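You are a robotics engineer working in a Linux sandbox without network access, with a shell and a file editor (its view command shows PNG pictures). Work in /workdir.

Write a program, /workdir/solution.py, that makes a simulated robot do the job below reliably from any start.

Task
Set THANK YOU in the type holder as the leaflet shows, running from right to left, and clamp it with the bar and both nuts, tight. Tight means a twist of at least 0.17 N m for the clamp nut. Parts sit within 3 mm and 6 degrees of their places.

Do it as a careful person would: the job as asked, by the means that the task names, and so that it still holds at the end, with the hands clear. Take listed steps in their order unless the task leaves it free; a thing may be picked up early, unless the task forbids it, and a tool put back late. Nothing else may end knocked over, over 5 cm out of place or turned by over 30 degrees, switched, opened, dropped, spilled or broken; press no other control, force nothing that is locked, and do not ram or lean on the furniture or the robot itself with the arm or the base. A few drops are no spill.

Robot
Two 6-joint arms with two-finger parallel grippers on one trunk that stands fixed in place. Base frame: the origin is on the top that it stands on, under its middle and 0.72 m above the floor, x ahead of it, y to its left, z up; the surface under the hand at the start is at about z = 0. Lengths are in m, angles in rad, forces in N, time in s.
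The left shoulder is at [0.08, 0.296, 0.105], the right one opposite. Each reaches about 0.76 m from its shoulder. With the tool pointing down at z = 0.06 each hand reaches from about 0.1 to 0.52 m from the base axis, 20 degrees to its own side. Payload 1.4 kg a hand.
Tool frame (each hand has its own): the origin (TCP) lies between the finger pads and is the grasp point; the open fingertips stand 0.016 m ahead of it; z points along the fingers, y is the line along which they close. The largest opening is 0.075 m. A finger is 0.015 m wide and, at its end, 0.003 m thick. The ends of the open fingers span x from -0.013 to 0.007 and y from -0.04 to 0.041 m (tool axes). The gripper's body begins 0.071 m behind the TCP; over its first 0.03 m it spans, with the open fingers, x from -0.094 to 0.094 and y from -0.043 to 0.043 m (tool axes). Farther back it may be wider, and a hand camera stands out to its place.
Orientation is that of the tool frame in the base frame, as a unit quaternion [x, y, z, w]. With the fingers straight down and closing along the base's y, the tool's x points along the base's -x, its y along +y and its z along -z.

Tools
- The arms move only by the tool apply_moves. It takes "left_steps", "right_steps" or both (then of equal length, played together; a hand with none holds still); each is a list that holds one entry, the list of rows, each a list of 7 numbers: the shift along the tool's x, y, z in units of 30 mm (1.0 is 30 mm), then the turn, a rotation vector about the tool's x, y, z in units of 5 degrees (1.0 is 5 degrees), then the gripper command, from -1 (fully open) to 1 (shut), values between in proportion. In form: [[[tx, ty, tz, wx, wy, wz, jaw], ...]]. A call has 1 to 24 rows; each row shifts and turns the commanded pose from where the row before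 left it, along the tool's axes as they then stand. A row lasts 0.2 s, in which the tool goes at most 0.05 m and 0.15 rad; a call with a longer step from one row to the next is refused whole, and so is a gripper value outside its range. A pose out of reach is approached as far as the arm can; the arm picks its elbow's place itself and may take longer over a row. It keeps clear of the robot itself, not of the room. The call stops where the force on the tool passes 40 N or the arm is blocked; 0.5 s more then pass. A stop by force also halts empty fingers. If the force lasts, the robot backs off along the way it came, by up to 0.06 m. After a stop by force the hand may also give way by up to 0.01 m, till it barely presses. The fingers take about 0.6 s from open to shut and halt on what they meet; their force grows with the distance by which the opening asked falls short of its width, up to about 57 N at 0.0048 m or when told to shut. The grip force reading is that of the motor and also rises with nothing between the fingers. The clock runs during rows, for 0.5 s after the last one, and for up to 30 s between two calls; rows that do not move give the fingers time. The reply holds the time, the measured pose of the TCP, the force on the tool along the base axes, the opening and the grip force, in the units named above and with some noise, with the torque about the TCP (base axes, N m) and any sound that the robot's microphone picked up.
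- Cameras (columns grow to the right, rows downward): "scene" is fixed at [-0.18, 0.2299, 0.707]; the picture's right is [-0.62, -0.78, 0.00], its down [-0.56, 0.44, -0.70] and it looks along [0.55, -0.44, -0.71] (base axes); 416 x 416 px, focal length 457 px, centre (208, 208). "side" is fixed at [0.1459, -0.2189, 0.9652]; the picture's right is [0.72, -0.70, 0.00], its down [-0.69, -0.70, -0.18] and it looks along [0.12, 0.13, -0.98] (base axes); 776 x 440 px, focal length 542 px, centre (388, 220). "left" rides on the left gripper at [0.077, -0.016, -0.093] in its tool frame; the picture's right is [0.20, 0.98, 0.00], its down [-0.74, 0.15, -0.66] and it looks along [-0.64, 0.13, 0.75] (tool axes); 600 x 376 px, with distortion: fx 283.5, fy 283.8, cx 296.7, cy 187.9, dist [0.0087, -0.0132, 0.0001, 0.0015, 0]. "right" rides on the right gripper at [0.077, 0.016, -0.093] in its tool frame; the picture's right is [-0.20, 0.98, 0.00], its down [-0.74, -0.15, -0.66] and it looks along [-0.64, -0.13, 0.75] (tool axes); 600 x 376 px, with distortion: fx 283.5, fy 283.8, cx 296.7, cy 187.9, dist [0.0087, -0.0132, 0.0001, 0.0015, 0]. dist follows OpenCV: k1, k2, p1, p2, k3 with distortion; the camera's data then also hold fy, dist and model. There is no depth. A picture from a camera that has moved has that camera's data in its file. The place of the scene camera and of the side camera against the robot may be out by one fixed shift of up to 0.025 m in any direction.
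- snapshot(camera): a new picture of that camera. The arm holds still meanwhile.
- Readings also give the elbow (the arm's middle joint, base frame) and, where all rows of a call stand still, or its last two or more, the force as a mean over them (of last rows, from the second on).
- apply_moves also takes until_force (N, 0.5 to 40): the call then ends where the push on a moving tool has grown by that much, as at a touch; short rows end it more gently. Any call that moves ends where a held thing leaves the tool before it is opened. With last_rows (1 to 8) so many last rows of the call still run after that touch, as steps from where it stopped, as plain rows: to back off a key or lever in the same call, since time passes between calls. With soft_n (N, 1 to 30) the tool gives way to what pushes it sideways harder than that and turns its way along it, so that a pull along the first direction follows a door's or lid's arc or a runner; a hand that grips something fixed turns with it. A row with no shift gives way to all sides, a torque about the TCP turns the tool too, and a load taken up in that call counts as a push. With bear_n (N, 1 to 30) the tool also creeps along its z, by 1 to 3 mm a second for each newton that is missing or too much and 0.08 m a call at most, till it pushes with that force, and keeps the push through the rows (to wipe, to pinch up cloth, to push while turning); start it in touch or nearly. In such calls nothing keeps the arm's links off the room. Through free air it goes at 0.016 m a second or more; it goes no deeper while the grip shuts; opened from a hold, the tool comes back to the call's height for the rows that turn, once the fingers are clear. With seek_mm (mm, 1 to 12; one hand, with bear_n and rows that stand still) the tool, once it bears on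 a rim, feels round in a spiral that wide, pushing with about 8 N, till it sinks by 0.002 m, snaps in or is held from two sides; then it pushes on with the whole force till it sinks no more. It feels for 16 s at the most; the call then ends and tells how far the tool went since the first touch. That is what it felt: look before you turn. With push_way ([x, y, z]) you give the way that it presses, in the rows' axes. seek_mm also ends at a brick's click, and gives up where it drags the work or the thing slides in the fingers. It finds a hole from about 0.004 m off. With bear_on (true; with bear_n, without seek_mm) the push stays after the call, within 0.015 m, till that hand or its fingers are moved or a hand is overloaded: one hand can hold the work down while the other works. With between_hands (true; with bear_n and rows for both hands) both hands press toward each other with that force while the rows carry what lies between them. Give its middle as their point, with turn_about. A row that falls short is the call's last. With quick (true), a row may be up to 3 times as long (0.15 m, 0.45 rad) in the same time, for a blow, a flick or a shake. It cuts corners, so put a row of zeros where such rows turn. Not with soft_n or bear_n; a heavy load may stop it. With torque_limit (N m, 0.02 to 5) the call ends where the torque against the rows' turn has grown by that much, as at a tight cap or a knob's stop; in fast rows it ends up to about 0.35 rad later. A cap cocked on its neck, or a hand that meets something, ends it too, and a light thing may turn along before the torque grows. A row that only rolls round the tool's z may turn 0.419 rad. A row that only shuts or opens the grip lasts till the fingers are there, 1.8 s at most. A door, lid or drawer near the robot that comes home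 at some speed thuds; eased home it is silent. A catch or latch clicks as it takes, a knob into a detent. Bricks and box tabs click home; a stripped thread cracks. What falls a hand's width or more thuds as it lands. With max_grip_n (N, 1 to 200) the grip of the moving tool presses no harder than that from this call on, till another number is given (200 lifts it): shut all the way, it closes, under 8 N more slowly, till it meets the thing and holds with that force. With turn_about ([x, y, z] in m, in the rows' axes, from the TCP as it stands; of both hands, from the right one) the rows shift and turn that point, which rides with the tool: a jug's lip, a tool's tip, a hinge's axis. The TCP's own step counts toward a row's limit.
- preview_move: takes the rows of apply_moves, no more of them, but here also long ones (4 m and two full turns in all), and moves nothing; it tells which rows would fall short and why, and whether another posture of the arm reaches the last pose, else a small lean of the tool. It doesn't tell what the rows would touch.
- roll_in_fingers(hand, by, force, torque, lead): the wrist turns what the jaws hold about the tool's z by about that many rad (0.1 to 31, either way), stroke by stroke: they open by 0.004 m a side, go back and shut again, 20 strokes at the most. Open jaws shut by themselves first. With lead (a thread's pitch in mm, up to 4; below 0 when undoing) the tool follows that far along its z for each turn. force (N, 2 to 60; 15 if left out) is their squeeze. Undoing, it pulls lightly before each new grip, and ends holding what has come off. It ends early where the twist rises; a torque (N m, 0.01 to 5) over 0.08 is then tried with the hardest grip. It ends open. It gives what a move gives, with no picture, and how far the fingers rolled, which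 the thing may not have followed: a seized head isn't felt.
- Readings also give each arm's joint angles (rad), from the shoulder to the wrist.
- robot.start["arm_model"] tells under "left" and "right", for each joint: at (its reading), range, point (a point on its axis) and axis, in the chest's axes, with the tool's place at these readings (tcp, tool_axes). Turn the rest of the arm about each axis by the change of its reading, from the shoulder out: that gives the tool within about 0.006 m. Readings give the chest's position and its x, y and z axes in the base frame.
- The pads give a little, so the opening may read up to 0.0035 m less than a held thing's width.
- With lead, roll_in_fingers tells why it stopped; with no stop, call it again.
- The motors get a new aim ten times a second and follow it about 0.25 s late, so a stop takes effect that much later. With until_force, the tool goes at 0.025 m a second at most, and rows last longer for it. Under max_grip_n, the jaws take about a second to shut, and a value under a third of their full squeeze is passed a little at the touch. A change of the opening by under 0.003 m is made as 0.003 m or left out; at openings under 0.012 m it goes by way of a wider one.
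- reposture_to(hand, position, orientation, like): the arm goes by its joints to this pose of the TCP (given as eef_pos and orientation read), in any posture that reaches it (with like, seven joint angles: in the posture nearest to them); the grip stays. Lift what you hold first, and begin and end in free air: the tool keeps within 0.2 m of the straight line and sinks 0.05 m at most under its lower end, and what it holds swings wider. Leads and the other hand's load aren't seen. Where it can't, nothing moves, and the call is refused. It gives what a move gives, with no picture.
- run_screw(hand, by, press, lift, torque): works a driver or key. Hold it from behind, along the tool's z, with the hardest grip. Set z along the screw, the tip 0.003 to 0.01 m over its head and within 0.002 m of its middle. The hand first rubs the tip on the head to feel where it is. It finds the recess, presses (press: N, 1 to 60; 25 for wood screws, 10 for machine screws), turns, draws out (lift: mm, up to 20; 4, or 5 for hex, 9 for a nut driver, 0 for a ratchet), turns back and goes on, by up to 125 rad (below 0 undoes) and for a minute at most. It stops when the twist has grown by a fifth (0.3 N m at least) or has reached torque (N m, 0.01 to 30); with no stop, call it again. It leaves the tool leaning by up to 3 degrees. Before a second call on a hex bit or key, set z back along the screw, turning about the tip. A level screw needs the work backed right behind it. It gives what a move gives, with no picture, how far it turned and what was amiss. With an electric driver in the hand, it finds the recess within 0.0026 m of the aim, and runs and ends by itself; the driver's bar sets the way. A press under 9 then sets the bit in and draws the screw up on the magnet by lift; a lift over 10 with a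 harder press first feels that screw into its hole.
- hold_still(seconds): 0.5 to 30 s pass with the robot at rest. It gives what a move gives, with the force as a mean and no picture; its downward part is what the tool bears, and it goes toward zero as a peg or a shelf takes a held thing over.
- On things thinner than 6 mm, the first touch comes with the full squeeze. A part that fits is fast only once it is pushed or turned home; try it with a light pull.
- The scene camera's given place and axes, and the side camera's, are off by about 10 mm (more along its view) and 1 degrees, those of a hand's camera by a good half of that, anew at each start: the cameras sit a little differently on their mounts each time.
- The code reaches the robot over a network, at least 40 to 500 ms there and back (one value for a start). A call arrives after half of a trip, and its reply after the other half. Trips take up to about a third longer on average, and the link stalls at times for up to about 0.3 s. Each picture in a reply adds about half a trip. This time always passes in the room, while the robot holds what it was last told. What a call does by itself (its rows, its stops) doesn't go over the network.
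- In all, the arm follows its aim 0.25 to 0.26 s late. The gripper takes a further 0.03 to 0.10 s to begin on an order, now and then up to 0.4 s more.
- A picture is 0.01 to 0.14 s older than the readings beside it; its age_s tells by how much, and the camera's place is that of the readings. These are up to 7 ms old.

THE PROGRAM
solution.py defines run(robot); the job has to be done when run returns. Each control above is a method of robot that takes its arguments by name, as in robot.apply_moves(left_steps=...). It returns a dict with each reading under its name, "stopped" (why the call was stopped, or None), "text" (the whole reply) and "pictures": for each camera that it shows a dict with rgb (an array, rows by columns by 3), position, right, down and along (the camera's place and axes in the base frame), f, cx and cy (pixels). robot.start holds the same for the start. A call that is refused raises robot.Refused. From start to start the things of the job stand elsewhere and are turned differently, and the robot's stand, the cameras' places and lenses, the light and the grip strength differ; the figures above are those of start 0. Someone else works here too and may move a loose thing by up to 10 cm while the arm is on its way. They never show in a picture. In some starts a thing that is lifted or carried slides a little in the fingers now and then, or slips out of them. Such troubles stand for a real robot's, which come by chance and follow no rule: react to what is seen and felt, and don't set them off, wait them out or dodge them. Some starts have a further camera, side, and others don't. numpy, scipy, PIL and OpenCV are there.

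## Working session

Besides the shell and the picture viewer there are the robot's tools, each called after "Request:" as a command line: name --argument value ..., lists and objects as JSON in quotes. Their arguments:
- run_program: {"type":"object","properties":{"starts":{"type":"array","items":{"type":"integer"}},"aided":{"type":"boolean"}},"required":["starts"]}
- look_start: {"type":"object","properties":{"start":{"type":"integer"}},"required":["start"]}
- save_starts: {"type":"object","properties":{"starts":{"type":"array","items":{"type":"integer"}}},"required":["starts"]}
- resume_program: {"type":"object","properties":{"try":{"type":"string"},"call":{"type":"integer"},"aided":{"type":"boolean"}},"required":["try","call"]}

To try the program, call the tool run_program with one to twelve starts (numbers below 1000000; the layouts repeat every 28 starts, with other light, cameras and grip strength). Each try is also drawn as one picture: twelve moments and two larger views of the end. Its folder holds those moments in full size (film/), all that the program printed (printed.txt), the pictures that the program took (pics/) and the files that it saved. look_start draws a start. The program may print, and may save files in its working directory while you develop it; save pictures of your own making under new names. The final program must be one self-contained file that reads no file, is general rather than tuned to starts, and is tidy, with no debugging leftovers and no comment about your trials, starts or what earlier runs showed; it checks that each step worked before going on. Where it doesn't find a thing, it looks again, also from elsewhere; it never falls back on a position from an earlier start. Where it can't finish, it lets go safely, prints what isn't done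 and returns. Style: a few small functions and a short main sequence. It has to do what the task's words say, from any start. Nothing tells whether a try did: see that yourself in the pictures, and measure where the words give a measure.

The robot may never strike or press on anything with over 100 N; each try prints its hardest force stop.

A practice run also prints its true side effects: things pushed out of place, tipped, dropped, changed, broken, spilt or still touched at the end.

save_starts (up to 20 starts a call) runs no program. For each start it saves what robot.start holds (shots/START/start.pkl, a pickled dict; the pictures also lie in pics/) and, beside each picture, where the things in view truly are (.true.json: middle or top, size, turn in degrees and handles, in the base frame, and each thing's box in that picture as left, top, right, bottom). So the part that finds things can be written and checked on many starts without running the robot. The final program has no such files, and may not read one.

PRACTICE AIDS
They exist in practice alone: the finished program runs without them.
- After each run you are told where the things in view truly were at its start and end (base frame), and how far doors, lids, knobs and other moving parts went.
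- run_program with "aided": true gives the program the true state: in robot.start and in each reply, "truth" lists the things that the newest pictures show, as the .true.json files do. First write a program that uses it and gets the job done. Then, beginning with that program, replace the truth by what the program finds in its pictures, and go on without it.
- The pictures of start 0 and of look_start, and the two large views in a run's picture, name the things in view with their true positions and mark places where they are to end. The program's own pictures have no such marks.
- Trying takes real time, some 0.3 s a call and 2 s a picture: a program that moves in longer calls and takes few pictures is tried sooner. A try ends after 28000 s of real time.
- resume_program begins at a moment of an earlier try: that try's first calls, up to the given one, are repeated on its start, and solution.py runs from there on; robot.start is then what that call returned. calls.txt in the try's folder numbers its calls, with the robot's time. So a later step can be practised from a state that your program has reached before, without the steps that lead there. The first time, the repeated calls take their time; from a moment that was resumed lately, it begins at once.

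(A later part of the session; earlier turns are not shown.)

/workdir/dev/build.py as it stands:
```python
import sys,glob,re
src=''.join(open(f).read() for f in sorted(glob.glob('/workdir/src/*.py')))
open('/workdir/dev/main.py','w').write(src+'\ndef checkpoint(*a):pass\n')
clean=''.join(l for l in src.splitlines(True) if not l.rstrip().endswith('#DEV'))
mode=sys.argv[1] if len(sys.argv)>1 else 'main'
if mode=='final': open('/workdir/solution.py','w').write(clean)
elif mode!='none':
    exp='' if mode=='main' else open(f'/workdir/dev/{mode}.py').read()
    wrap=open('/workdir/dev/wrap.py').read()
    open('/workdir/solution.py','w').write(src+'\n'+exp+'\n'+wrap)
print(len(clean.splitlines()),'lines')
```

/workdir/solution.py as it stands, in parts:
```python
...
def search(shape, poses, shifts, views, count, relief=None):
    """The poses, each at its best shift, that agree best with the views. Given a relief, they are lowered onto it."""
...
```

Request:
run_program --starts '[200,201,202,203,204,205,206,207]'

```text
start 200: the program ran to its end; ended at 2952 s after 1279 calls; force stops 0; side effects: none; picture: runs/043_start200/film.png
truly, at the start (base frame, m): type holder middle [0.311, -0.113, 0.025], turned -45.0 degrees; blank spacer middle [0.062, -0.147, 0.01], turned 112.0 degrees; letter t type middle [0.503, -0.274, 0.02], turned -37.0 degrees; letter h type middle [0.203, 0.019, 0.02], turned -45.0 degrees; letter a type middle [0.401, -0.263, 0.02], turned -45.0 degrees; letter n type middle [0.465, -0.151, 0.02], turned -132.0 degrees; letter k type middle [0.168, 0.055, 0.02], turned -45.0 degrees; blank spacer middle [0.21, 0.097, 0.018], turned -45.0 degrees; letter y type middle [0.437, -0.299, 0.02], turned -45.0 degrees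; letter o type middle [0.145, -0.041, 0.02], turned -47.0 degrees; letter u type middle [0.246, 0.062, 0.02], turned -45.0 degrees; blank spacer middle [0.592, -0.241, 0.005], turned 90.0 degrees; clamp bar middle [0.46, 0.019, 0.007], turned 133.0 degrees; clamp nut middle [0.279, 0.112, 0.012], turned -45.0 degrees; clamp nut middle [0.531, -0.194, 0.012], turned -29.0 degrees; foil type project board middle [0.343, -0.081, 0.009], turned -45.0 degrees
truly, at the end (base frame, m): type holder middle [0.312, -0.114, 0.025], turned -45.0 degrees; blank spacer middle [0.3, -0.106, 0.03], turned -45.0 degrees; letter t type middle [0.35, -0.156, 0.032], turned -45.0 degrees; letter h type middle [0.341, -0.146, 0.032], turned -45.0 degrees; letter a type middle [0.33, -0.136, 0.032], turned -45.0 degrees; letter n type middle [0.319, -0.125, 0.032], turned -45.0 degrees; letter k type middle [0.309, -0.115, 0.032], turned -45.0 degrees; blank spacer middle [0.358, -0.165, 0.03], turned -45.0 degrees; letter y type middle [0.292, -0.097, 0.032], turned -45.0 degrees; letter o type middle [0.281, -0.087, 0.032], turned -45.0 degrees; letter u type middle [0.27, -0.076, 0.032], turned -45.0 degrees; blank spacer middle [0.262, -0.067, 0.03], turned -45.0 degrees; clamp bar middle [0.296, -0.13, 0.036], turned -45.0 degrees; clamp nut middle [0.223, -0.056, 0.038], turned -63.0 degrees; clamp nut middle [0.369, -0.203, 0.038], turned -35.0 degrees; foil type project board middle [0.343, -0.082, 0.009], turned -45.0 degrees
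real 3572 cpu 533 | [1279] THANK YOU is set and clamped.

start 201: the program ran to its end; ended at 3100 s after 1225 calls; force stops 0; side effects: none; picture: runs/043_start201/film.png
truly, at the start (base frame, m): type holder middle [0.311, -0.113, 0.025], turned -45.0 degrees; blank spacer middle [0.116, -0.121, 0.01], turned 152.0 degrees; letter t type middle [0.555, -0.271, 0.007], turned 135.0 degrees; letter h type middle [0.203, 0.019, 0.02], turned -45.0 degrees; letter a type middle [0.383, -0.269, 0.02], turned -44.0 degrees; letter n type middle [0.515, -0.149, 0.02], turned 127.0 degrees; letter k type middle [0.168, 0.055, 0.02], turned -45.0 degrees; blank spacer middle [0.244, 0.237, 0.01], turned 114.0 degrees; letter y type middle [0.414, -0.287, 0.02], turned 177.0 degrees; letter o type middle [0.185, -0.029, 0.02], turned 54.0 degrees; letter u type middle [0.267, 0.054, 0.02], turned -3.0 degrees; blank spacer middle [0.498, -0.268, 0.018], turned 12.0 degrees; clamp bar middle [0.417, -0.026, 0.023], turned -22.0 degrees; clamp nut middle [0.327, 0.134, 0.004], turned -108.0 degrees; clamp nut middle [0.53, -0.097, 0.012], turned 92.0 degrees; foil type project board middle [0.343, -0.081, 0.009], turned -45.0 degrees
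truly, at the end (base frame, m): type holder middle [0.311, -0.114, 0.025], turned -45.0 degrees; blank spacer middle [0.358, -0.165, 0.03], turned -45.0 degrees; letter t type middle [0.35, -0.156, 0.032], turned -45.0 degrees; letter h type middle [0.34, -0.146, 0.032], turned -45.0 degrees; letter a type middle [0.33, -0.136, 0.032], turned -45.0 degrees; letter n type middle [0.319, -0.125, 0.032], turned -45.0 degrees; letter k type middle [0.309, -0.114, 0.032], turned -45.0 degrees; blank spacer middle [0.262, -0.067, 0.03], turned -45.0 degrees; letter y type middle [0.292, -0.097, 0.032], turned -45.0 degrees; letter o type middle [0.281, -0.087, 0.032], turned -45.0 degrees; letter u type middle [0.271, -0.076, 0.032], turned -45.0 degrees; blank spacer middle [0.3, -0.106, 0.03], turned -45.0 degrees; clamp bar middle [0.296, -0.13, 0.036], turned -45.0 degrees; clamp nut middle [0.369, -0.203, 0.038], turned 37.0 degrees; clamp nut middle [0.223, -0.055, 0.038], turned -40.0 degrees; foil type project board middle [0.343, -0.082, 0.009], turned -45.0 degrees
real 3604 cpu 443 | [1225] THANK YOU is set and clamped.

start 202: the program ran to its end; ended at 2318 s after 1061 calls; force stops 0; side effects: none; picture: runs/043_start202/film.png
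truly, at the start (base frame, m): type holder middle [0.311, -0.184, 0.025], turned -45.0 degrees; blank spacer middle [0.113, -0.111, 0.01], turned 29.0 degrees; letter t type middle [0.478, -0.389, 0.02], turned -78.0 degrees; letter h type middle [0.21, -0.072, 0.02], turned 91.0 degrees; letter a type middle [0.401, -0.334, 0.02], turned -45.0 degrees; letter n type middle [0.465, -0.236, 0.02], turned 115.0 degrees; letter k type middle [0.168, -0.016, 0.02], turned -45.0 degrees; blank spacer middle [0.21, 0.027, 0.018], turned -45.0 degrees; letter y type middle [0.433, -0.399, 0.02], turned -33.0 degrees; letter o type middle [0.161, -0.094, 0.02], turned -45.0 degrees; letter u type middle [0.281, -0.062, 0.02], turned -21.0 degrees; blank spacer middle [0.546, -0.303, 0.018], turned 62.0 degrees; clamp bar middle [0.396, -0.099, 0.024], turned -45.0 degrees; clamp nut middle [0.279, 0.042, 0.012], turned -45.0 degrees; clamp nut middle [0.545, -0.18, 0.012], turned -161.0 degrees; foil type project board middle [0.343, -0.152, 0.009], turned -45.0 degrees
truly, at the end (base frame, m): type holder middle [0.311, -0.184, 0.025], turned -45.0 degrees; blank spacer middle [0.358, -0.235, 0.03], turned -45.0 degrees; letter t type middle [0.35, -0.226, 0.032], turned -45.0 degrees; letter h type middle [0.34, -0.217, 0.032], turned -45.0 degrees; letter a type middle [0.33, -0.206, 0.032], turned -45.0 degrees; letter n type middle [0.319, -0.195, 0.032], turned -45.0 degrees; letter k type middle [0.308, -0.185, 0.032], turned -45.0 degrees; blank spacer middle [0.262, -0.138, 0.03], turned -45.0 degrees; letter y type middle [0.292, -0.168, 0.032], turned -45.0 degrees; letter o type middle [0.281, -0.157, 0.032], turned -45.0 degrees; letter u type middle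 [0.27, -0.147, 0.032], turned -45.0 degrees; blank spacer middle [0.3, -0.176, 0.03], turned -45.0 degrees; clamp bar middle [0.296, -0.2, 0.036], turned -45.0 degrees; clamp nut middle [0.369, -0.273, 0.038], turned -53.0 degrees; clamp nut middle [0.222, -0.126, 0.038], turned 68.0 degrees; foil type project board middle [0.343, -0.152, 0.009], turned -45.0 degrees
real 2837 cpu 194 | [1061] THANK YOU is set and clamped.

start 203: the program ran to its end; ended at 2524 s after 1061 calls; force stops 0; side effects: none; picture: runs/043_start203/film.png
truly, at the start (base frame, m): type holder middle [0.311, -0.113, 0.025], turned -45.0 degrees; blank spacer middle [0.101, -0.121, 0.01], turned -80.0 degrees; letter t type middle [0.512, -0.29, 0.02], turned 174.0 degrees; letter h type middle [0.203, 0.019, 0.02], turned -45.0 degrees; letter a type middle [0.401, -0.263, 0.02], turned -45.0 degrees; letter n type middle [0.451, -0.151, 0.02], turned -25.0 degrees; letter k type middle [0.168, 0.055, 0.02], turned -45.0 degrees; blank spacer middle [0.21, 0.097, 0.018], turned -45.0 degrees; letter y type middle [0.461, -0.322, 0.02], turned 92.0 degrees; letter o type middle [0.161, -0.023, 0.02], turned -45.0 degrees; letter u type middle [0.265, 0.048, 0.02], turned 44.0 degrees; blank spacer middle [0.433, -0.214, 0.018], turned 15.0 degrees; clamp bar middle [0.396, -0.028, 0.024], turned -45.0 degrees; clamp nut middle [0.312, 0.148, 0.004], turned -36.0 degrees; clamp nut middle [0.503, -0.087, 0.012], turned -99.0 degrees; foil type project board middle [0.343, -0.081, 0.009], turned -45.0 degrees
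truly, at the end (base frame, m): type holder middle [0.312, -0.113, 0.025], turned -45.0 degrees; blank spacer middle [0.3, -0.105, 0.03], turned -45.0 degrees; letter t type middle [0.35, -0.156, 0.032], turned -45.0 degrees; letter h type middle [0.341, -0.146, 0.032], turned -45.0 degrees; letter a type middle [0.33, -0.135, 0.032], turned -45.0 degrees; letter n type middle [0.319, -0.124, 0.032], turned -45.0 degrees; letter k type middle [0.309, -0.114, 0.032], turned -45.0 degrees; blank spacer middle [0.262, -0.067, 0.03], turned -45.0 degrees; letter y type middle [0.292, -0.097, 0.032], turned -45.0 degrees; letter o type middle [0.282, -0.086, 0.032], turned -45.0 degrees; letter u type middle [0.271, -0.076, 0.032], turned -45.0 degrees; blank spacer middle [0.359, -0.164, 0.03], turned -45.0 degrees; clamp bar middle [0.296, -0.128, 0.036], turned -45.0 degrees; clamp nut middle [0.223, -0.055, 0.038], turned -43.0 degrees; clamp nut middle [0.369, -0.202, 0.038], turned -110.0 degrees; foil type project board middle [0.343, -0.081, 0.009], turned -45.0 degrees
real 2906 cpu 185 | [1061] THANK YOU is set and clamped.

start 204: the program ran to its end; ended at 2330 s after 1064 calls; force stops 0; side effects: none; picture: runs/043_start204/film.png
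truly, at the start (base frame, m): type holder middle [0.311, -0.113, 0.025], turned -45.0 degrees; blank spacer middle [0.101, -0.129, 0.01], turned -128.0 degrees; letter t type middle [0.506, -0.257, 0.02], turned 37.0 degrees; letter h type middle [0.203, 0.019, 0.02], turned -45.0 degrees; letter a type middle [0.39, -0.287, 0.02], turned -30.0 degrees; letter n type middle [0.491, -0.192, 0.02], turned 166.0 degrees; letter k type middle [0.168, 0.055, 0.02], turned -45.0 degrees; blank spacer middle [0.278, 0.205, 0.01], turned 7.0 degrees; letter y type middle [0.437, -0.299, 0.02], turned -45.0 degrees; letter o type middle [0.18, -0.026, 0.02], turned -18.0 degrees; letter u type middle [0.271, 0.047, 0.02], turned 64.0 degrees; blank spacer middle [0.478, -0.325, 0.018], turned -173.0 degrees; clamp bar middle [0.439, 0.002, 0.014], turned -52.0 degrees; clamp nut middle [0.279, 0.112, 0.012], turned -45.0 degrees; clamp nut middle [0.535, -0.174, 0.012], turned 77.0 degrees; foil type project board middle [0.343, -0.081, 0.009], turned -45.0 degrees
truly, at the end (base frame, m): type holder middle [0.312, -0.114, 0.025], turned -45.0 degrees; blank spacer middle [0.358, -0.164, 0.03], turned -45.0 degrees; letter t type middle [0.351, -0.156, 0.032], turned -45.0 degrees; letter h type middle [0.341, -0.146, 0.032], turned -45.0 degrees; letter a type middle [0.33, -0.135, 0.032], turned -45.0 degrees; letter n type middle [0.319, -0.124, 0.032], turned -45.0 degrees; letter k type middle [0.309, -0.114, 0.032], turned -45.0 degrees; blank spacer middle [0.262, -0.067, 0.03], turned -45.0 degrees; letter y type middle [0.292, -0.097, 0.032], turned -45.0 degrees; letter o type middle [0.282, -0.087, 0.032], turned -45.0 degrees; letter u type middle [0.271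, -0.076, 0.032], turned -45.0 degrees; blank spacer middle [0.3, -0.105, 0.03], turned -45.0 degrees; clamp bar middle [0.296, -0.129, 0.036], turned 135.0 degrees; clamp nut middle [0.37, -0.203, 0.038], turned 40.0 degrees; clamp nut middle [0.223, -0.055, 0.038], turned -45.0 degrees; foil type project board middle [0.343, -0.081, 0.009], turned -45.0 degrees
real 2785 cpu 191 | [1064] THANK YOU is set and clamped.

start 205: the program ran to its end; ended at 2962 s after 1221 calls; force stops 0; side effects: none; picture: runs/043_start205/film.png
truly, at the start (base frame, m): type holder middle [0.311, -0.113, 0.025], turned -45.0 degrees; blank spacer middle [0.078, -0.071, 0.01], turned 95.0 degrees; letter t type middle [0.503, -0.273, 0.02], turned -16.0 degrees; letter h type middle [0.203, 0.019, 0.02], turned -45.0 degrees; letter a type middle [0.401, -0.263, 0.02], turned -45.0 degrees; letter n type middle [0.479, -0.204, 0.02], turned -170.0 degrees; letter k type middle [0.168, 0.055, 0.02], turned -45.0 degrees; blank spacer middle [0.261, 0.202, 0.005], turned 139.0 degrees; letter y type middle [0.457, -0.343, 0.02], turned 34.0 degrees; letter o type middle [0.161, -0.023, 0.02], turned -45.0 degrees; letter u type middle [0.246, 0.032, 0.02], turned 33.0 degrees; blank spacer middle [0.487, -0.311, 0.018], turned -48.0 degrees; clamp bar middle [0.396, -0.028, 0.024], turned -45.0 degrees; clamp nut middle [0.296, 0.096, 0.012], turned -152.0 degrees; clamp nut middle [0.494, -0.08, 0.012], turned -94.0 degrees; foil type project board middle [0.343, -0.081, 0.009], turned -45.0 degrees
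truly, at the end (base frame, m): type holder middle [0.312, -0.114, 0.025], turned -45.0 degrees; blank spacer middle [0.262, -0.067, 0.03], turned -46.0 degrees; letter t type middle [0.35, -0.156, 0.032], turned -45.0 degrees; letter h type middle [0.341, -0.146, 0.032], turned -45.0 degrees; letter a type middle [0.33, -0.135, 0.032], turned -45.0 degrees; letter n type middle [0.319, -0.124, 0.032], turned -45.0 degrees; letter k type middle [0.309, -0.114, 0.032], turned -45.0 degrees; blank spacer middle [0.358, -0.164, 0.03], turned -45.0 degrees; letter y type middle [0.292, -0.097, 0.032], turned -45.0 degrees; letter o type middle [0.281, -0.087, 0.032], turned -45.0 degrees; letter u type middle [0.27, -0.076, 0.032], turned -45.0 degrees; blank spacer middle [0.3, -0.106, 0.03], turned -45.0 degrees; clamp bar middle [0.296, -0.129, 0.036], turned -45.0 degrees; clamp nut middle [0.369, -0.203, 0.038], turned 78.0 degrees; clamp nut middle [0.223, -0.056, 0.038], turned 143.0 degrees; foil type project board middle [0.343, -0.082, 0.009], turned -45.0 degrees
real 3474 cpu 300 | [1221] THANK YOU is set and clamped.

start 206: the program ran to its end; ended at 2189 s after 1022 calls; force stops 0; side effects: none; picture: runs/043_start206/film.png
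truly, at the start (base frame, m): type holder middle [0.311, -0.113, 0.025], turned -45.0 degrees; blank spacer middle [0.153, -0.085, 0.014], turned -61.0 degrees; letter t type middle [0.479, -0.256, 0.02], turned -45.0 degrees; letter h type middle [0.203, 0.019, 0.02], turned -45.0 degrees; letter a type middle [0.401, -0.263, 0.02], turned -45.0 degrees; letter n type middle [0.468, -0.218, 0.02], turned 154.0 degrees; letter k type middle [0.168, 0.055, 0.02], turned -45.0 degrees; blank spacer middle [0.235, 0.226, 0.01], turned 88.0 degrees; letter y type middle [0.437, -0.299, 0.02], turned -45.0 degrees; letter o type middle [0.15, -0.032, 0.02], turned -45.0 degrees; letter u type middle [0.262, 0.054, 0.02], turned -88.0 degrees; blank spacer middle [0.571, -0.212, 0.018], turned -162.0 degrees; clamp bar middle [0.396, -0.028, 0.024], turned -45.0 degrees; clamp nut middle [0.279, 0.112, 0.012], turned -45.0 degrees; clamp nut middle [0.569, -0.125, 0.01], turned -8.0 degrees; foil type project board middle [0.343, -0.081, 0.009], turned -45.0 degrees
truly, at the end (base frame, m): type holder middle [0.311, -0.114, 0.025], turned -45.0 degrees; blank spacer middle [0.3, -0.105, 0.03], turned -45.0 degrees; letter t type middle [0.35, -0.156, 0.032], turned -45.0 degrees; letter h type middle [0.34, -0.146, 0.032], turned -45.0 degrees; letter a type middle [0.33, -0.135, 0.032], turned -45.0 degrees; letter n type middle [0.319, -0.124, 0.032], turned -45.0 degrees; letter k type middle [0.308, -0.114, 0.032], turned -45.0 degrees; blank spacer middle [0.262, -0.067, 0.03], turned -45.0 degrees; letter y type middle [0.292, -0.097, 0.032], turned -45.0 degrees; letter o type middle [0.281, -0.087, 0.032], turned -45.0 degrees; letter u type middle [0.27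, -0.076, 0.032], turned -45.0 degrees; blank spacer middle [0.358, -0.164, 0.03], turned -45.0 degrees; clamp bar middle [0.295, -0.129, 0.036], turned -45.0 degrees; clamp nut middle [0.369, -0.203, 0.038], turned -174.0 degrees; clamp nut middle [0.222, -0.055, 0.038], turned -65.0 degrees; foil type project board middle [0.343, -0.081, 0.009], turned -45.0 degrees
real 2560 cpu 205 | [1022] THANK YOU is set and clamped.

start 207: the program ran to its end; ended at 2447 s after 1190 calls; force stops 0; side effects: none; picture: runs/043_start207/film.png
truly, at the start (base frame, m): type holder middle [0.311, -0.113, 0.025], turned -45.0 degrees; blank spacer middle [0.181, -0.088, 0.018], turned -109.0 degrees; letter t type middle [0.479, -0.256, 0.02], turned -45.0 degrees; letter h type middle [0.203, 0.019, 0.02], turned -45.0 degrees; letter a type middle [0.401, -0.263, 0.02], turned -45.0 degrees; letter n type middle [0.498, -0.203, 0.02], turned -135.0 degrees; letter k type middle [0.168, 0.055, 0.02], turned -45.0 degrees; blank spacer middle [0.21, 0.097, 0.018], turned -45.0 degrees; letter y type middle [0.437, -0.299, 0.02], turned -45.0 degrees; letter o type middle [0.161, -0.023, 0.02], turned -45.0 degrees; letter u type middle [0.258, 0.041, 0.02], turned 6.0 degrees; blank spacer middle [0.547, -0.193, 0.018], turned -162.0 degrees; clamp bar middle [0.437, -0.012, 0.018], turned -55.0 degrees; clamp nut middle [0.279, 0.112, 0.012], turned -45.0 degrees; clamp nut middle [0.532, -0.07, 0.004], turned -59.0 degrees; foil type project board middle [0.343, -0.081, 0.009], turned -45.0 degrees
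truly, at the end (base frame, m): type holder middle [0.312, -0.114, 0.025], turned -45.0 degrees; blank spacer middle [0.3, -0.105, 0.03], turned -45.0 degrees; letter t type middle [0.35, -0.156, 0.032], turned -45.0 degrees; letter h type middle [0.341, -0.146, 0.032], turned -45.0 degrees; letter a type middle [0.33, -0.135, 0.032], turned -45.0 degrees; letter n type middle [0.319, -0.124, 0.032], turned -45.0 degrees; letter k type middle [0.309, -0.114, 0.032], turned -45.0 degrees; blank spacer middle [0.262, -0.067, 0.03], turned -45.0 degrees; letter y type middle [0.292, -0.097, 0.032], turned -45.0 degrees; letter o type middle [0.281, -0.087, 0.032], turned -45.0 degrees; letter u type middle [0.271, -0.076, 0.032], turned -45.0 degrees; blank spacer middle [0.358, -0.164, 0.03], turned -45.0 degrees; clamp bar middle [0.296, -0.129, 0.036], turned -45.0 degrees; clamp nut middle [0.37, -0.203, 0.038], turned -173.0 degrees; clamp nut middle [0.223, -0.055, 0.038], turned -37.0 degrees; foil type project board middle [0.343, -0.082, 0.009], turned -45.0 degrees
real 2874 cpu 256 | [1190] THANK YOU is set and clamped.
```

```bash
cd /workdir; cat dev/s.sh; bash dev/s.sh 043 2>&1 | cut -c1-200 | head -80
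```

```text
#!/bin/bash
# s.sh RUNNO: mishaps of all starts in a run
for d in /workdir/runs/$1_start*; do echo "== ${d##*/} $(grep -c RETRY $d/out.txt) retries, $(grep -c set_down $d/out.txt) set_downs, $(grep -c '] bars' $d/out.txt) surveys, $(grep -c '] peck' $d/out.txt) pecks, cp: $(grep CHECKP $d/out.txt | awk '{printf $5" "}')"; grep -E '^\[[0-9]+\] (seat_type|lay_bar|clamp|Stopped|THANK)|Error' $d/out.txt | cut -c1-130; done
== 043_start200 0 retries, 5 set_downs, 2 surveys, 3 pecks, cp: 68 109 195 236 278 421 471 554 603 640 686 826 918 1080 
[294] seat_type: the unread letter is not where it was
[704] seat_type: a pose is out of reach
[732] seat_type: the spacer is not in the hand
[1279] THANK YOU is set and clamped.
== 043_start201 0 retries, 7 set_downs, 1 surveys, 3 pecks, cp: 67 108 223 266 308 394 435 532 573 615 662 744 797 1011 
[135] seat_type: the unread letter is askew in the hand
[451] seat_type: a pose is out of reach
[1225] THANK YOU is set and clamped.
== 043_start202 3 retries, 1 set_downs, 1 surveys, 4 pecks, cp: 69 112 158 241 285 333 387 444 490 541 584 625 693 869 
[1061] THANK YOU is set and clamped.
== 043_start203 0 retries, 1 set_downs, 1 surveys, 4 pecks, cp: 67 108 156 202 242 289 337 378 421 466 511 556 620 816 
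[1061] THANK YOU is set and clamped.
== 043_start204 0 retries, 2 set_downs, 1 surveys, 3 pecks, cp: 67 107 151 195 234 278 324 369 411 456 499 590 707 893 
[618] lay_bar: the bar is not in the hand
[1064] THANK YOU is set and clamped.
== 043_start205 1 retries, 4 set_downs, 1 surveys, 5 pecks, cp: 68 147 260 307 351 392 451 537 581 624 667 763 840 1021 
[174] seat_type: stopped in row 14 (right hand): the held thing left the tool; the commanded pose is now the measured one
[1221] THANK YOU is set and clamped.
== 043_start206 0 retries, 2 set_downs, 1 surveys, 3 pecks, cp: 68 116 158 198 241 285 327 369 409 450 497 587 642 818 
[535] seat_type: the spacer is askew in the hand
[1022] THANK YOU is set and clamped.
== 043_start207 0 retries, 2 set_downs, 2 surveys, 5 pecks, cp: 68 110 153 203 251 300 345 384 431 469 514 565 801 977 
[592] lay_bar: stopped in row 6 (right hand): the held thing left the tool; the commanded pose is now the measured one
[706] lay_bar: the bar is askew in the hand
[1190] THANK YOU is set and clamped.
```

View /workdir/runs/043_start204/film.png

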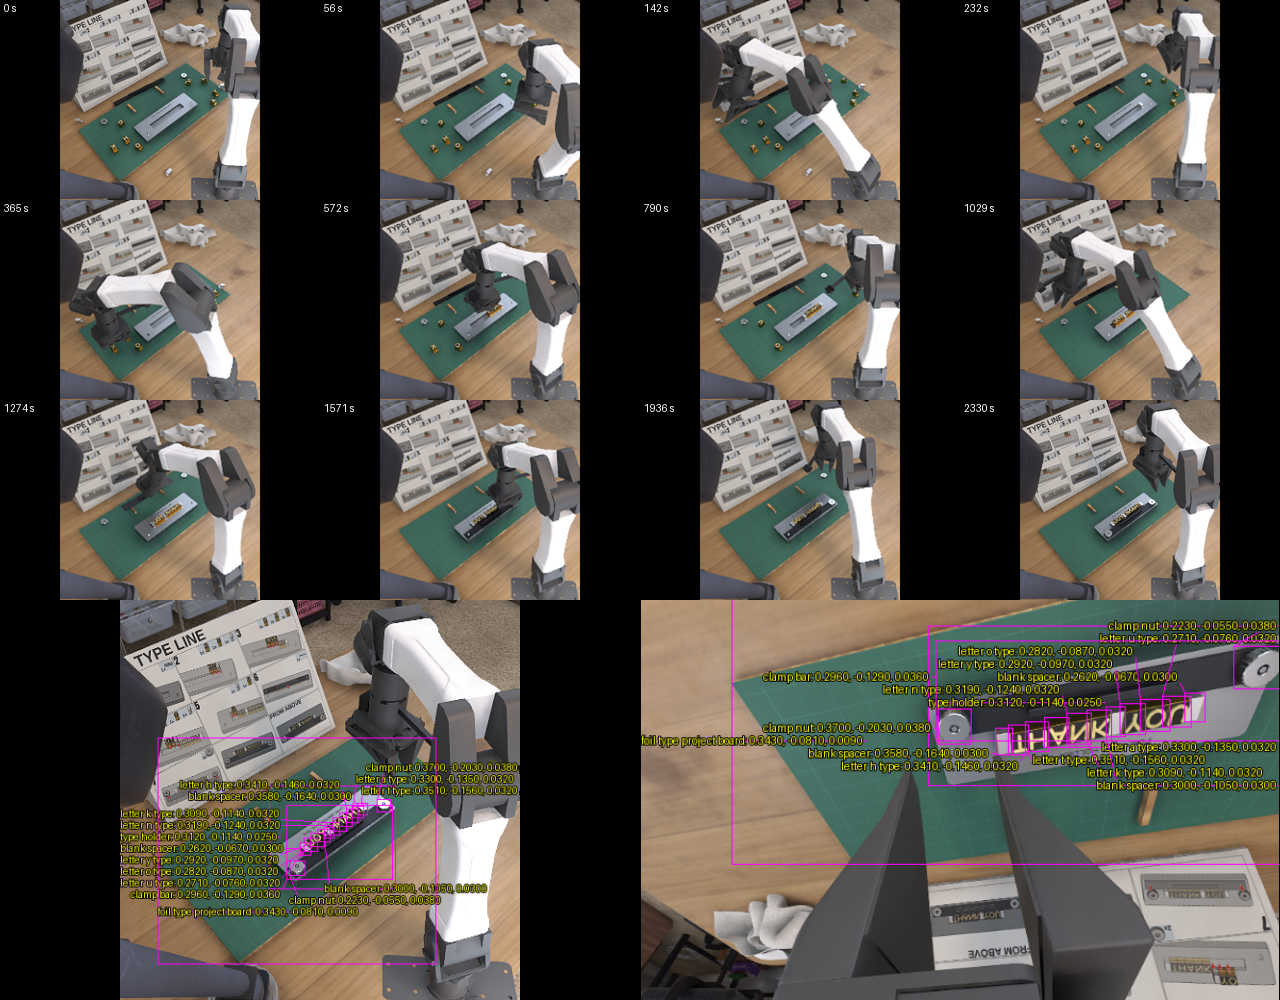

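```bash
cd /workdir; python3 - <<'E'
import re,glob
for d in sorted(glob.glob('runs/043_start*')):
    L=[l for l in open(d+'/out.txt') if ' twist' in l]
    res=[];cur=[]
    for l in L:
        m=re.search(r'twist \[([^\]]*)\] (\S+)',l);z=float(m.group(1).split()[2]);lim=float(m.group(2))
        if lim==float('inf'):
            if cur:res.append(cur);cur=[]
        else: cur.append(round(z-(lim-.26),2))
    res.append(cur);print(d[-3:],res)
E
cd dev; python3 build.py final; cd ..; wc solution.py; grep -n "DEV\|checkpoint\|open(\|pickle" solution.py; awk 'length>140' solution.py | wc -l; sed -n 1,400p solution.py
```

```text
200 [[0.21, 0.3], [0.03, 0.02, 0.03, 0.02, -0.01, 0.02, 0.01], [0.26, 0.27]]
201 [[0.18, 0.34], [0.2, 0.37]]
202 [[0.24, 0.24, 0.48], [0.04, 0.0, 0.06, 0.01, 0.08, 0.01, 0.01], [0.23, 0.45]]
203 [[0.19, 0.41], [0.04, 0.02, 0.01, 0.02, 0.04, 0.0, -0.02], [0.2, 0.3]]
204 [[0.27], [0.29]]
205 [[0.22, 0.23, 0.41], [0.02, -0.01, 0.01, 0.02, 0.0, -0.02, 0.05], [0.31]]
206 [[0.27], [0.27]]
207 [[0.37], [0.25, 0.36]]
1953 lines
 1953 12384 97660 solution.py
3
"""Set THANK YOU in the type holder and clamp it with the bar and both nuts.

All poses are 4x4 matrices in the holder's frame: the origin lies on the table under the
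holder's middle, x runs to the right along the slot, y away from the robot, z up. The hand
camera is located against the mat and the holder in every picture, which also calibrates
the arm; parts are found by fitting their edges.
"""
import contextlib
import copy
import functools
import itertools
from collections import Counter

import cv2
import numpy as np
from scipy.linalg import hadamard
from scipy.spatial import ConvexHull
from scipy.spatial.transform import Rotation

MM = 0.001
DEG = np.pi / 180
EX, EY, EZ = np.eye(3)


class Failure(Exception):
    """The job can't be finished."""


class Trouble(Failure):
    """A step did not work out, but may be tried again."""


class Short(Trouble):
    """A move ended where the arm would have met the robot or left its range."""


# ---------------------------------------------------------------- poses and solids

def unit(v):
    return v / (np.linalg.norm(v, axis=-1, keepdims=True) + 1e-12)


def frame(turn=(0, 0, 0), place=(0, 0, 0)):
    """Poses from rotation vectors and positions."""
    turn, place = np.broadcast_arrays(np.asarray(turn, float), np.asarray(place, float))
    pose = np.zeros(turn.shape[:-1] + (4, 4))
    pose[..., :3, :3] = Rotation.from_rotvec(np.array(turn).reshape(-1, 3)).as_matrix().reshape(turn.shape + (3,))
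    pose[..., :3, 3], pose[..., 3, 3] = place, 1
    return pose


def from_axes(x, z, place=(0, 0, 0)):
    """Poses with the given z axis and the x axis nearest to the given one."""
    x, z, place = np.broadcast_arrays(np.asarray(x, float), unit(np.asarray(z, float)), place)
    y = unit(np.cross(z, x))
    pose = frame(place=place)
    pose[..., :3, :3] = np.stack([np.cross(y, z), y, z], -1)
    return pose


def inv(pose):
    return np.linalg.inv(pose)


def carry(pose, points):
    return np.asarray(points) @ pose[..., :3, :3].swapaxes(-1, -2) + pose[..., None, :3, 3]


def gap(a, b):
    """Shift and rotation vector that lead from pose b to pose a."""
    turn = a[..., :3, :3] @ b[..., :3, :3].swapaxes(-1, -2)
    turn = Rotation.from_matrix(turn.reshape(-1, 3, 3)).as_rotvec().reshape(turn.shape[:-1])
    return np.concatenate([a[..., :3, 3] - b[..., :3, 3], turn], -1)


def nudge(pose, step):
    """The inverse of gap: shift a pose and turn it about its own origin."""
    moved = frame(step[..., 3:]) @ pose
    moved[..., :3, 3] = pose[..., :3, 3] + step[..., :3]
    return moved


def shifted(pose, shift):
    return frame(place=shift) @ pose


def heading(angle):
    return np.stack([np.cos(angle), np.sin(angle), np.zeros_like(angle)], -1)


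def grid(*axes):
    return np.stack(np.meshgrid(*axes, indexing='ij'), -1).reshape(-1, len(axes)).astype(float)


def outline(x, y, z):
    """The closed, counter-clockwise corner list of a level rectangle."""
    return np.array([[x[i], y[j], z] for i, j in ((0, 0), (1, 0), (1, 1), (0, 1), (0, 0))], float)


def along(lines, step):
    """Evenly spaced points and their directions on polylines, as an (n, 2, 3) array."""
    samples = []
    for line in lines:
        for a, b in itertools.pairwise(np.asarray(line, float)):
            n = max(1, round(np.linalg.norm(b - a) / step))
            samples += [(a + (b - a) * (k + .5) / n, unit(b - a)) for k in range(n)]
    return np.array(samples)


class Solid:
    """A convex body."""

    def __init__(self, corners):
        self.corners = np.asarray(corners, float)
        planes = np.unique(ConvexHull(self.corners).equations.round(6) + 0., axis=0)
        self.normals, self.offsets = planes[:, :3], planes[:, 3]

    def moved(self, pose):
        return Solid(carry(pose, self.corners))

    def distance(self, points):
        """A lower bound of the distance, negative inside."""
        return (points @ self.normals.T + self.offsets).max(-1)

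    def hides(self, points, eye, grow):
        """Whether the body, grown by a margin, stands between the points and the eye."""
        near = points @ self.normals.T + self.offsets - grow
        far = (eye @ self.normals.T + self.offsets - grow)[..., None, :]
        cross = near / np.where(near == far, 1e-12, near - far)
        return np.where(near > 0, np.where(far < near, cross, 2), 0).max(-1) < np.where(far > 0, np.where(near > 0, 0, cross), 1).min(-1)


def box(x, y, z):
    return Solid(grid(x, y, z))


def skin(solid, step):
    """Points on a solid's corners and on the lines between them."""
    return np.vstack([solid.corners, along(list(itertools.combinations(solid.corners, 2)), step)[:, 0]])


def thinned(points, step):
    return points[np.unique((points / step).round(), axis=0, return_index=True)[1]]


# ---------------------------------------------------------------- the work place and the hand

MAT_X, MAT_Y, MAT_Z = (-.2692, .2694), (-.0797, .1692), .008
HOLDER_X, HOLDER_Y, HOLDER_Z = (-.1221, .1221), (-.0381, .0381), .030
SLOT_X, SLOT_Y, SLOT_Z = (-.0739, .0739), (-.01435, .0092), .021
MAT, HOLDER, SLOT = box(MAT_X, MAT_Y, (0, MAT_Z)), box(HOLDER_X, HOLDER_Y, (MAT_Z, HOLDER_Z)), box(SLOT_X, SLOT_Y, (-1, 1))
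MAT_EDGES = along([outline(MAT_X, MAT_Y, MAT_Z)], .005)
HOLDER_EDGES = along([outline(HOLDER_X, HOLDER_Y, HOLDER_Z)[::-1]], .003)
SLOT_EDGES = along([outline(SLOT_X, SLOT_Y, HOLDER_Z)], .002)
MAT_LINES = along([[(x, -.075, MAT_Z), (x, .165, MAT_Z)] for x in .0195 + .0254 * np.arange(-11, 10)] +
                  [[(-.265, y, MAT_Z), (.265, y, MAT_Z)] for y in .0075 + .0254 * np.arange(-3, 7)], .008)

OPEN = .075
TIP, FRONT = .016, .0065
FINGER_OUTER = MM * np.array([(6.5, 3.22, 15), (6.5, 5.18, 4), (6.5, 6.96, -6), (6.5, 9.59, -15),
                              (6.5, 15.85, -30), (6.5, 20.83, -42)])
FINGER_INNER = MM * np.array([(6.5, 0, 16), (-4.7, 0, 16), (-23.73, .47, -5), (-43.55, 1.55, -30)])
FINGER = [MM * np.array(part) for part in (
    [(6.5, 0, 16), (-4.7, 0, 16), (6.5, 3, 16), (-4.7, 3, 16), (6.5, 1, -10), (6.5, 7.7, -10), (-27.7, .7, -10), (-27.7, 7.7, -10)],
    [(6.5, 1, -10), (6.5, 7.7, -10), (-27.7, .7, -10), (-27.7, 7.7, -10), (6.5, 3, -48), (6.5, 24.5, -48), (-62, 3, -48), (-62, 24.5, -48)],
    [(6.5, 3, -48), (6.5, 25.5, -48), (-94, 3, -52), (-94, 25.5, -52), (6.5, 3, -71), (6.5, 25.5, -71), (-94, 3, -71), (-94, 25.5, -71)])]
PALM = box((-.094, .016), (-.065, .065), (-.105, -.0635))


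def both_fingers(points, width):
    return [points * [1, side, 1] + [0, side * width / 2, 0] for side in (1, -1)]


def hand_solids(width):
    return [Solid(corners) for part in FINGER for corners in both_fingers(part, width)] + [PALM]


# ---------------------------------------------------------------- pictures and edge fitting

LOCATED = .42


def blur(image, sigma):
    return cv2.GaussianBlur(image, (0, 0), sigma)


def slopes(image):
    return cv2.Sobel(image, -1, 1, 0, scale=1 / 8), cv2.Sobel(image, -1, 0, 1, scale=1 / 8)


def doubled(normal):
    """Directions with their angle doubled, so that opposite ones agree."""
    x, y = normal[..., 0], normal[..., 1]
    return np.stack([x * x - y * y, 2 * x * y], -1)


class View:
    """A picture with its camera's pose and the hand that stands in front of it."""

    def __init__(self, picture, width=OPEN):
        self.picture, self.rgb = picture, np.asarray(picture['rgb'])
        self.size = np.array(self.rgb.shape[1::-1])
        self.focal = np.array([picture['f'], picture.get('fy', picture['f'])])
        self.centre = np.array([picture['cx'], picture['cy']]) - .5
        self.dist = np.array(picture.get('dist', np.zeros(5)), float)
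        self.read = self.pose = from_axes(picture['right'], picture['along'], picture['position'])
        self.width, self.mount = width, None

    @property
    def eye(self):
        return self.pose[:3, 3]

    @property
    def tool(self):
        return self.pose @ inv(self.mount)

    def project(self, points):
        local = (points - self.eye) @ self.pose[:3, :3]
        flat = np.clip(local[..., :2] / np.maximum(local[..., 2:], 1e-3), -3, 3)
        x, y = flat[..., 0], flat[..., 1]
        r = np.minimum(x * x + y * y, 2.2)
        k1, k2, p1, p2, k3 = self.dist
        gain = 1 + r * (k1 + r * (k2 + r * k3))
        bent = [x * gain + 2 * p1 * x * y + p2 * (r + 2 * x * x), y * gain + p1 * (r + 2 * y * y) + 2 * p2 * x * y]
        return np.stack(bent, -1) * self.focal + self.centre

    def inside(self, pixels, border=3):
        return ((pixels > border) & (pixels < self.size - 1 - border)).all(-1)

    def sample(self, image, pixels):
        """Read an image of any scale at pixel positions."""
        at = ((pixels + .5) * (image.shape[1] / self.size[0]) - .5).astype(np.float32).reshape(-1, 2)
        rows = np.resize(at, (len(at) // 1024 + 1, 1024, 2))
        values = cv2.remap(image, rows, None, cv2.INTER_LINEAR).reshape((-1,) + image.shape[2:])
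        return values[:len(at)].reshape(pixels.shape[:-1] + image.shape[2:])

    @functools.lru_cache(maxsize=40)
    def field(self, name):
        return getattr(self, name)().astype(np.float32)

    def free(self):
        """1 where the room is seen, 0 on the hand and at the picture's border."""
        mask = np.ones(self.rgb.shape[:2], np.uint8)
        if self.mount is not None:
            for solid in hand_solids(self.width):
                pixels = self.project(carry(self.tool, solid.corners)).round().astype(np.int32)
                cv2.fillConvexPoly(mask, cv2.convexHull(pixels), 0)
        return cv2.erode(mask, np.ones((7, 7)), borderValue=0)

    def greenness(self):
        red, green, _ = cv2.split(blur(self.rgb.astype(np.float32), 1))
        return (green - red) / (green + red + 20)

    def borders(self):
        """The fall of the greenness: the outlines of the mat and of what lies on it."""
        return np.dstack(slopes(-self.field('greenness'))) * self.field('free')[..., None] / .025

    def lines(self):
        """Thin bright lines, by strength and doubled direction."""
        gx, gy = slopes(np.log(blur(self.rgb.astype(np.float32).mean(2), .8) + 15))
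        (xx, xy), (_, yy) = slopes(gx), slopes(gy)
        return np.dstack([yy - xx, -2 * xy]) / .008

    def edges(self):
        """Colour edges at twice the resolution, by strength and doubled direction."""
        image = cv2.resize(blur(self.rgb.astype(np.float32), .6), None, fx=2, fy=2, interpolation=cv2.INTER_CUBIC)
        gx, gy = slopes(image)
        field = blur(np.dstack([(gx * gx - gy * gy).sum(2), 2 * (gx * gy).sum(2)]), .8)
        field /= np.sqrt(np.linalg.norm(field, axis=2, keepdims=True)) + 1e-6
        return field / (.03 * cv2.resize(blur(self.rgb.astype(np.float32).mean(2), 5) + 40, None, fx=2, fy=2))[..., None]

    def rough(self):
        """Edges of capped strength, blurred for a search."""
        field = self.field('edges')
        return cv2.resize(blur(field / np.maximum(1, np.linalg.norm(field, axis=2, keepdims=True)), 2), tuple(self.size))

    def sees(self, points, solids=()):
        """Whether points are in the picture and hidden neither by the hand nor by the solids."""
        seen = self.inside(self.project(points))
        for solid in solids:
            seen[seen] = ~solid.hides(points[seen], self.eye, -.2 * MM)
        if self.mount is not None:
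            doubt = seen & (self.sample(self.field('free'), self.project(points)) < .5)
            local, hidden = carry(inv(self.tool), points[doubt]), False
            for solid in hand_solids(self.width):
                hidden = hidden | solid.hides(local, self.mount[:3, 3], .5 * MM)
            seen[doubt] = ~hidden
        return seen

    def normals(self, points, directions):
        """Pixels of edge points, the edges' normals there, and their length in pixels per metre."""
        pixels = self.project(points)
        run = (self.project(points + 1e-4 * directions) - pixels) / 1e-4
        return pixels, unit(run[..., ::-1] * [-1, 1]), np.linalg.norm(run, axis=-1)

    def hits(self, name, points, directions, reach):
        """Where a field peaks across model edges.

        Gives each point's pixels per metre of shift along the three axes, and the offsets and
        strengths of the peaks on its normal.
        """
        pixels, normal, _ = self.normals(points, directions)
        step = .5 if reach < 5 else 1
        offsets = np.arange(-reach - step, reach + 1.5 * step, step)
        values = self.sample(self.field(name), pixels[..., None, :] + offsets[:, None] * normal[..., None, :])
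        values = np.einsum('...sk,...k->...s', values, (normal if name == 'borders' else doubled(normal)).astype(np.float32))
        a, b, c = values[..., :-2], values[..., 1:-1], values[..., 2:]
        strength = np.where((b > a) & (b >= c) & (b > .2), np.minimum(b, 1 + .1 * b), 0)
        place = offsets[1:-1] + step * .5 * (a - c) / np.minimum(a - 2 * b + c, -1e-6)
        best = np.argsort(-strength, -1)[..., :3 if reach < 10 else 8]
        lever = [((self.project(points + 1e-5 * axis) - pixels) * normal).sum(-1) / 1e-5 for axis in np.eye(3)]
        return np.stack(lever, -1), np.take_along_axis(place, best, -1), np.take_along_axis(strength, best, -1)


def twist_rows(lever, points, pivot):
    """How edge points move across their edges as their body shifts, and turns about a pivot."""
    return np.concatenate([lever, np.cross(points - pivot, lever)], -1)


def settle(rows, places, strengths, sigmas, stiffness, pull, weights=1.):
    """The step that best lays edge points on their peaks, with ever narrower matching.

    Gives the step, the information matrix and each point's support, from 0 to about 1.
    """
    step = np.zeros(rows.shape[:-2] + rows.shape[-1:])
    for sigma in sigmas:
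        miss = places - rows @ step[..., None]
        share = strengths * np.exp(-.5 * (miss / sigma) ** 2)
        share *= np.asarray(weights)[..., None] / (share.sum(-1, keepdims=True) + .25) / sigma ** 2
        information = (rows.swapaxes(-1, -2) * share.sum(-1)[..., None, :]) @ rows + stiffness
        force = ((share * places).sum(-1)[..., None] * rows).sum(-2) + pull
        step = np.linalg.solve(information, force[..., None])[..., 0]
    miss = places - rows @ step[..., None]
    return step, information, (np.minimum(strengths, 1) * np.exp(-.5 * (miss / sigma) ** 2)).max(-1)


def landmarks(view, reach):
    """The mat's and the holder's edges in a view: rows for the camera's pose, and the peaks."""
    kinds = [('borders', MAT_EDGES), ('borders', HOLDER_EDGES)] if reach > 10 else [
        ('borders', MAT_EDGES), ('edges', HOLDER_EDGES), ('edges', SLOT_EDGES), ('lines', MAT_LINES)]
    found = []
    for name, model in kinds:
        points, directions = model[view.sees(model[:, 0], [HOLDER])].swapaxes(0, 1)
        lever, places, strengths = view.hits(name, points, directions, reach)
        found.append((-twist_rows(lever, points, view.eye), places, strengths))
    return [np.concatenate(column) for column in zip(*found)]


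def align(view, expected, stiffness, reaches):
    """Fit a view's pose to the landmarks. Gives the share of them that was found, and the information matrix."""
    view.pose = expected
    for reach in reaches:
        step, information, support = settle(*landmarks(view, reach), np.geomspace(reach / 2, max(.6, reach / 10), 5),
                                            stiffness, stiffness @ gap(expected, view.pose), .1)
        view.pose = nudge(view.pose, step)
    return support.sum() / (len(support) + 10), information


def find_mat(pictures):
    """The holder's frame in the robot's, roughly, from the fixed cameras."""
    cells = grid(np.arange(-.3, .9, .01), np.arange(-.8, .8, .01), [MAT_Z])
    green = []
    for view in map(View, pictures):
        pixels = view.project(cells)
        green.append(np.clip(view.sample(view.field('greenness'), pixels) * 8, -.5, 1) * view.inside(pixels))
    green = np.mean(green, 0).reshape(120, 160).astype(np.float32)
    best = []
    for angle in np.arange(0, 360, 2) * DEG:
        x, y, _ = (grid(np.arange(-35, 36), np.arange(-35, 36), [0]) * .01 @ frame(angle * EZ)[:3, :3]).T
        beyond = np.maximum(np.abs(x) - MAT_X[1], np.abs(y - np.mean(MAT_Y)) - np.ptp(MAT_Y) / 2)
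        holder = (np.abs(x) < HOLDER_X[1]) & (np.abs(y) < HOLDER_Y[1])
        match = cv2.filter2D(green, -1, np.where(holder, -1., np.where(beyond < 0, 1., -1. * (beyond < .04))).reshape(71, 71))
        match = np.where(cells @ heading(angle + np.pi / 2) > 0, match.ravel(), -np.inf)
        best.append((match.max(), angle, cells[match.argmax()] * [1, 1, 0]))
    _, angle, place = max(best, key=lambda entry: entry[0])
    return frame(angle * EZ, place)


def find_mount(views, nominal):
    """The hand camera's true pose in the tool frame, from the open fingers in its pictures."""
    lines = [FINGER_OUTER[:3], FINGER_OUTER[3:], FINGER_INNER, MM * np.array([(6.5, .7, 16), (6.5, 2.2, 16)])]
    points, directions = along([side for line in lines for side in both_fingers(line, OPEN)], 1.5 * MM).swapaxes(0, 1)
    view = View(dict(views[0].picture))
    view.pose = nominal
    view.field = {name: np.median([other.field(name) for other in views], 0) for name in ('edges', 'rough')}.get
    shifts = grid(*[np.arange(-24, 25, 1.5) * MM] * 3)
    wanted = doubled(view.normals(points, directions)[1])
    score = [(view.sample(view.field('rough'), view.project(points - part[:, None])) * wanted).sum((1, 2))
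             for part in np.array_split(shifts, 16)]
    view.pose = shifted(nominal, shifts[np.concatenate(score).argmax()])
    stiffness = np.diag(np.repeat([.02, .003], 3) ** -2)
    for reach in (4, 3, 2):
        lever, places, strengths = view.hits('edges', points, directions, reach)
        step, _, support = settle(-twist_rows(lever, points, view.eye), places, strengths,
                                  np.geomspace(reach / 2, .5, 5), stiffness, stiffness @ gap(nominal, view.pose))
        view.pose = nudge(view.pose, step)
    if support.mean() < .5:
        raise Trouble('the fingers are not recognised in the hand camera')
    return view.pose
```

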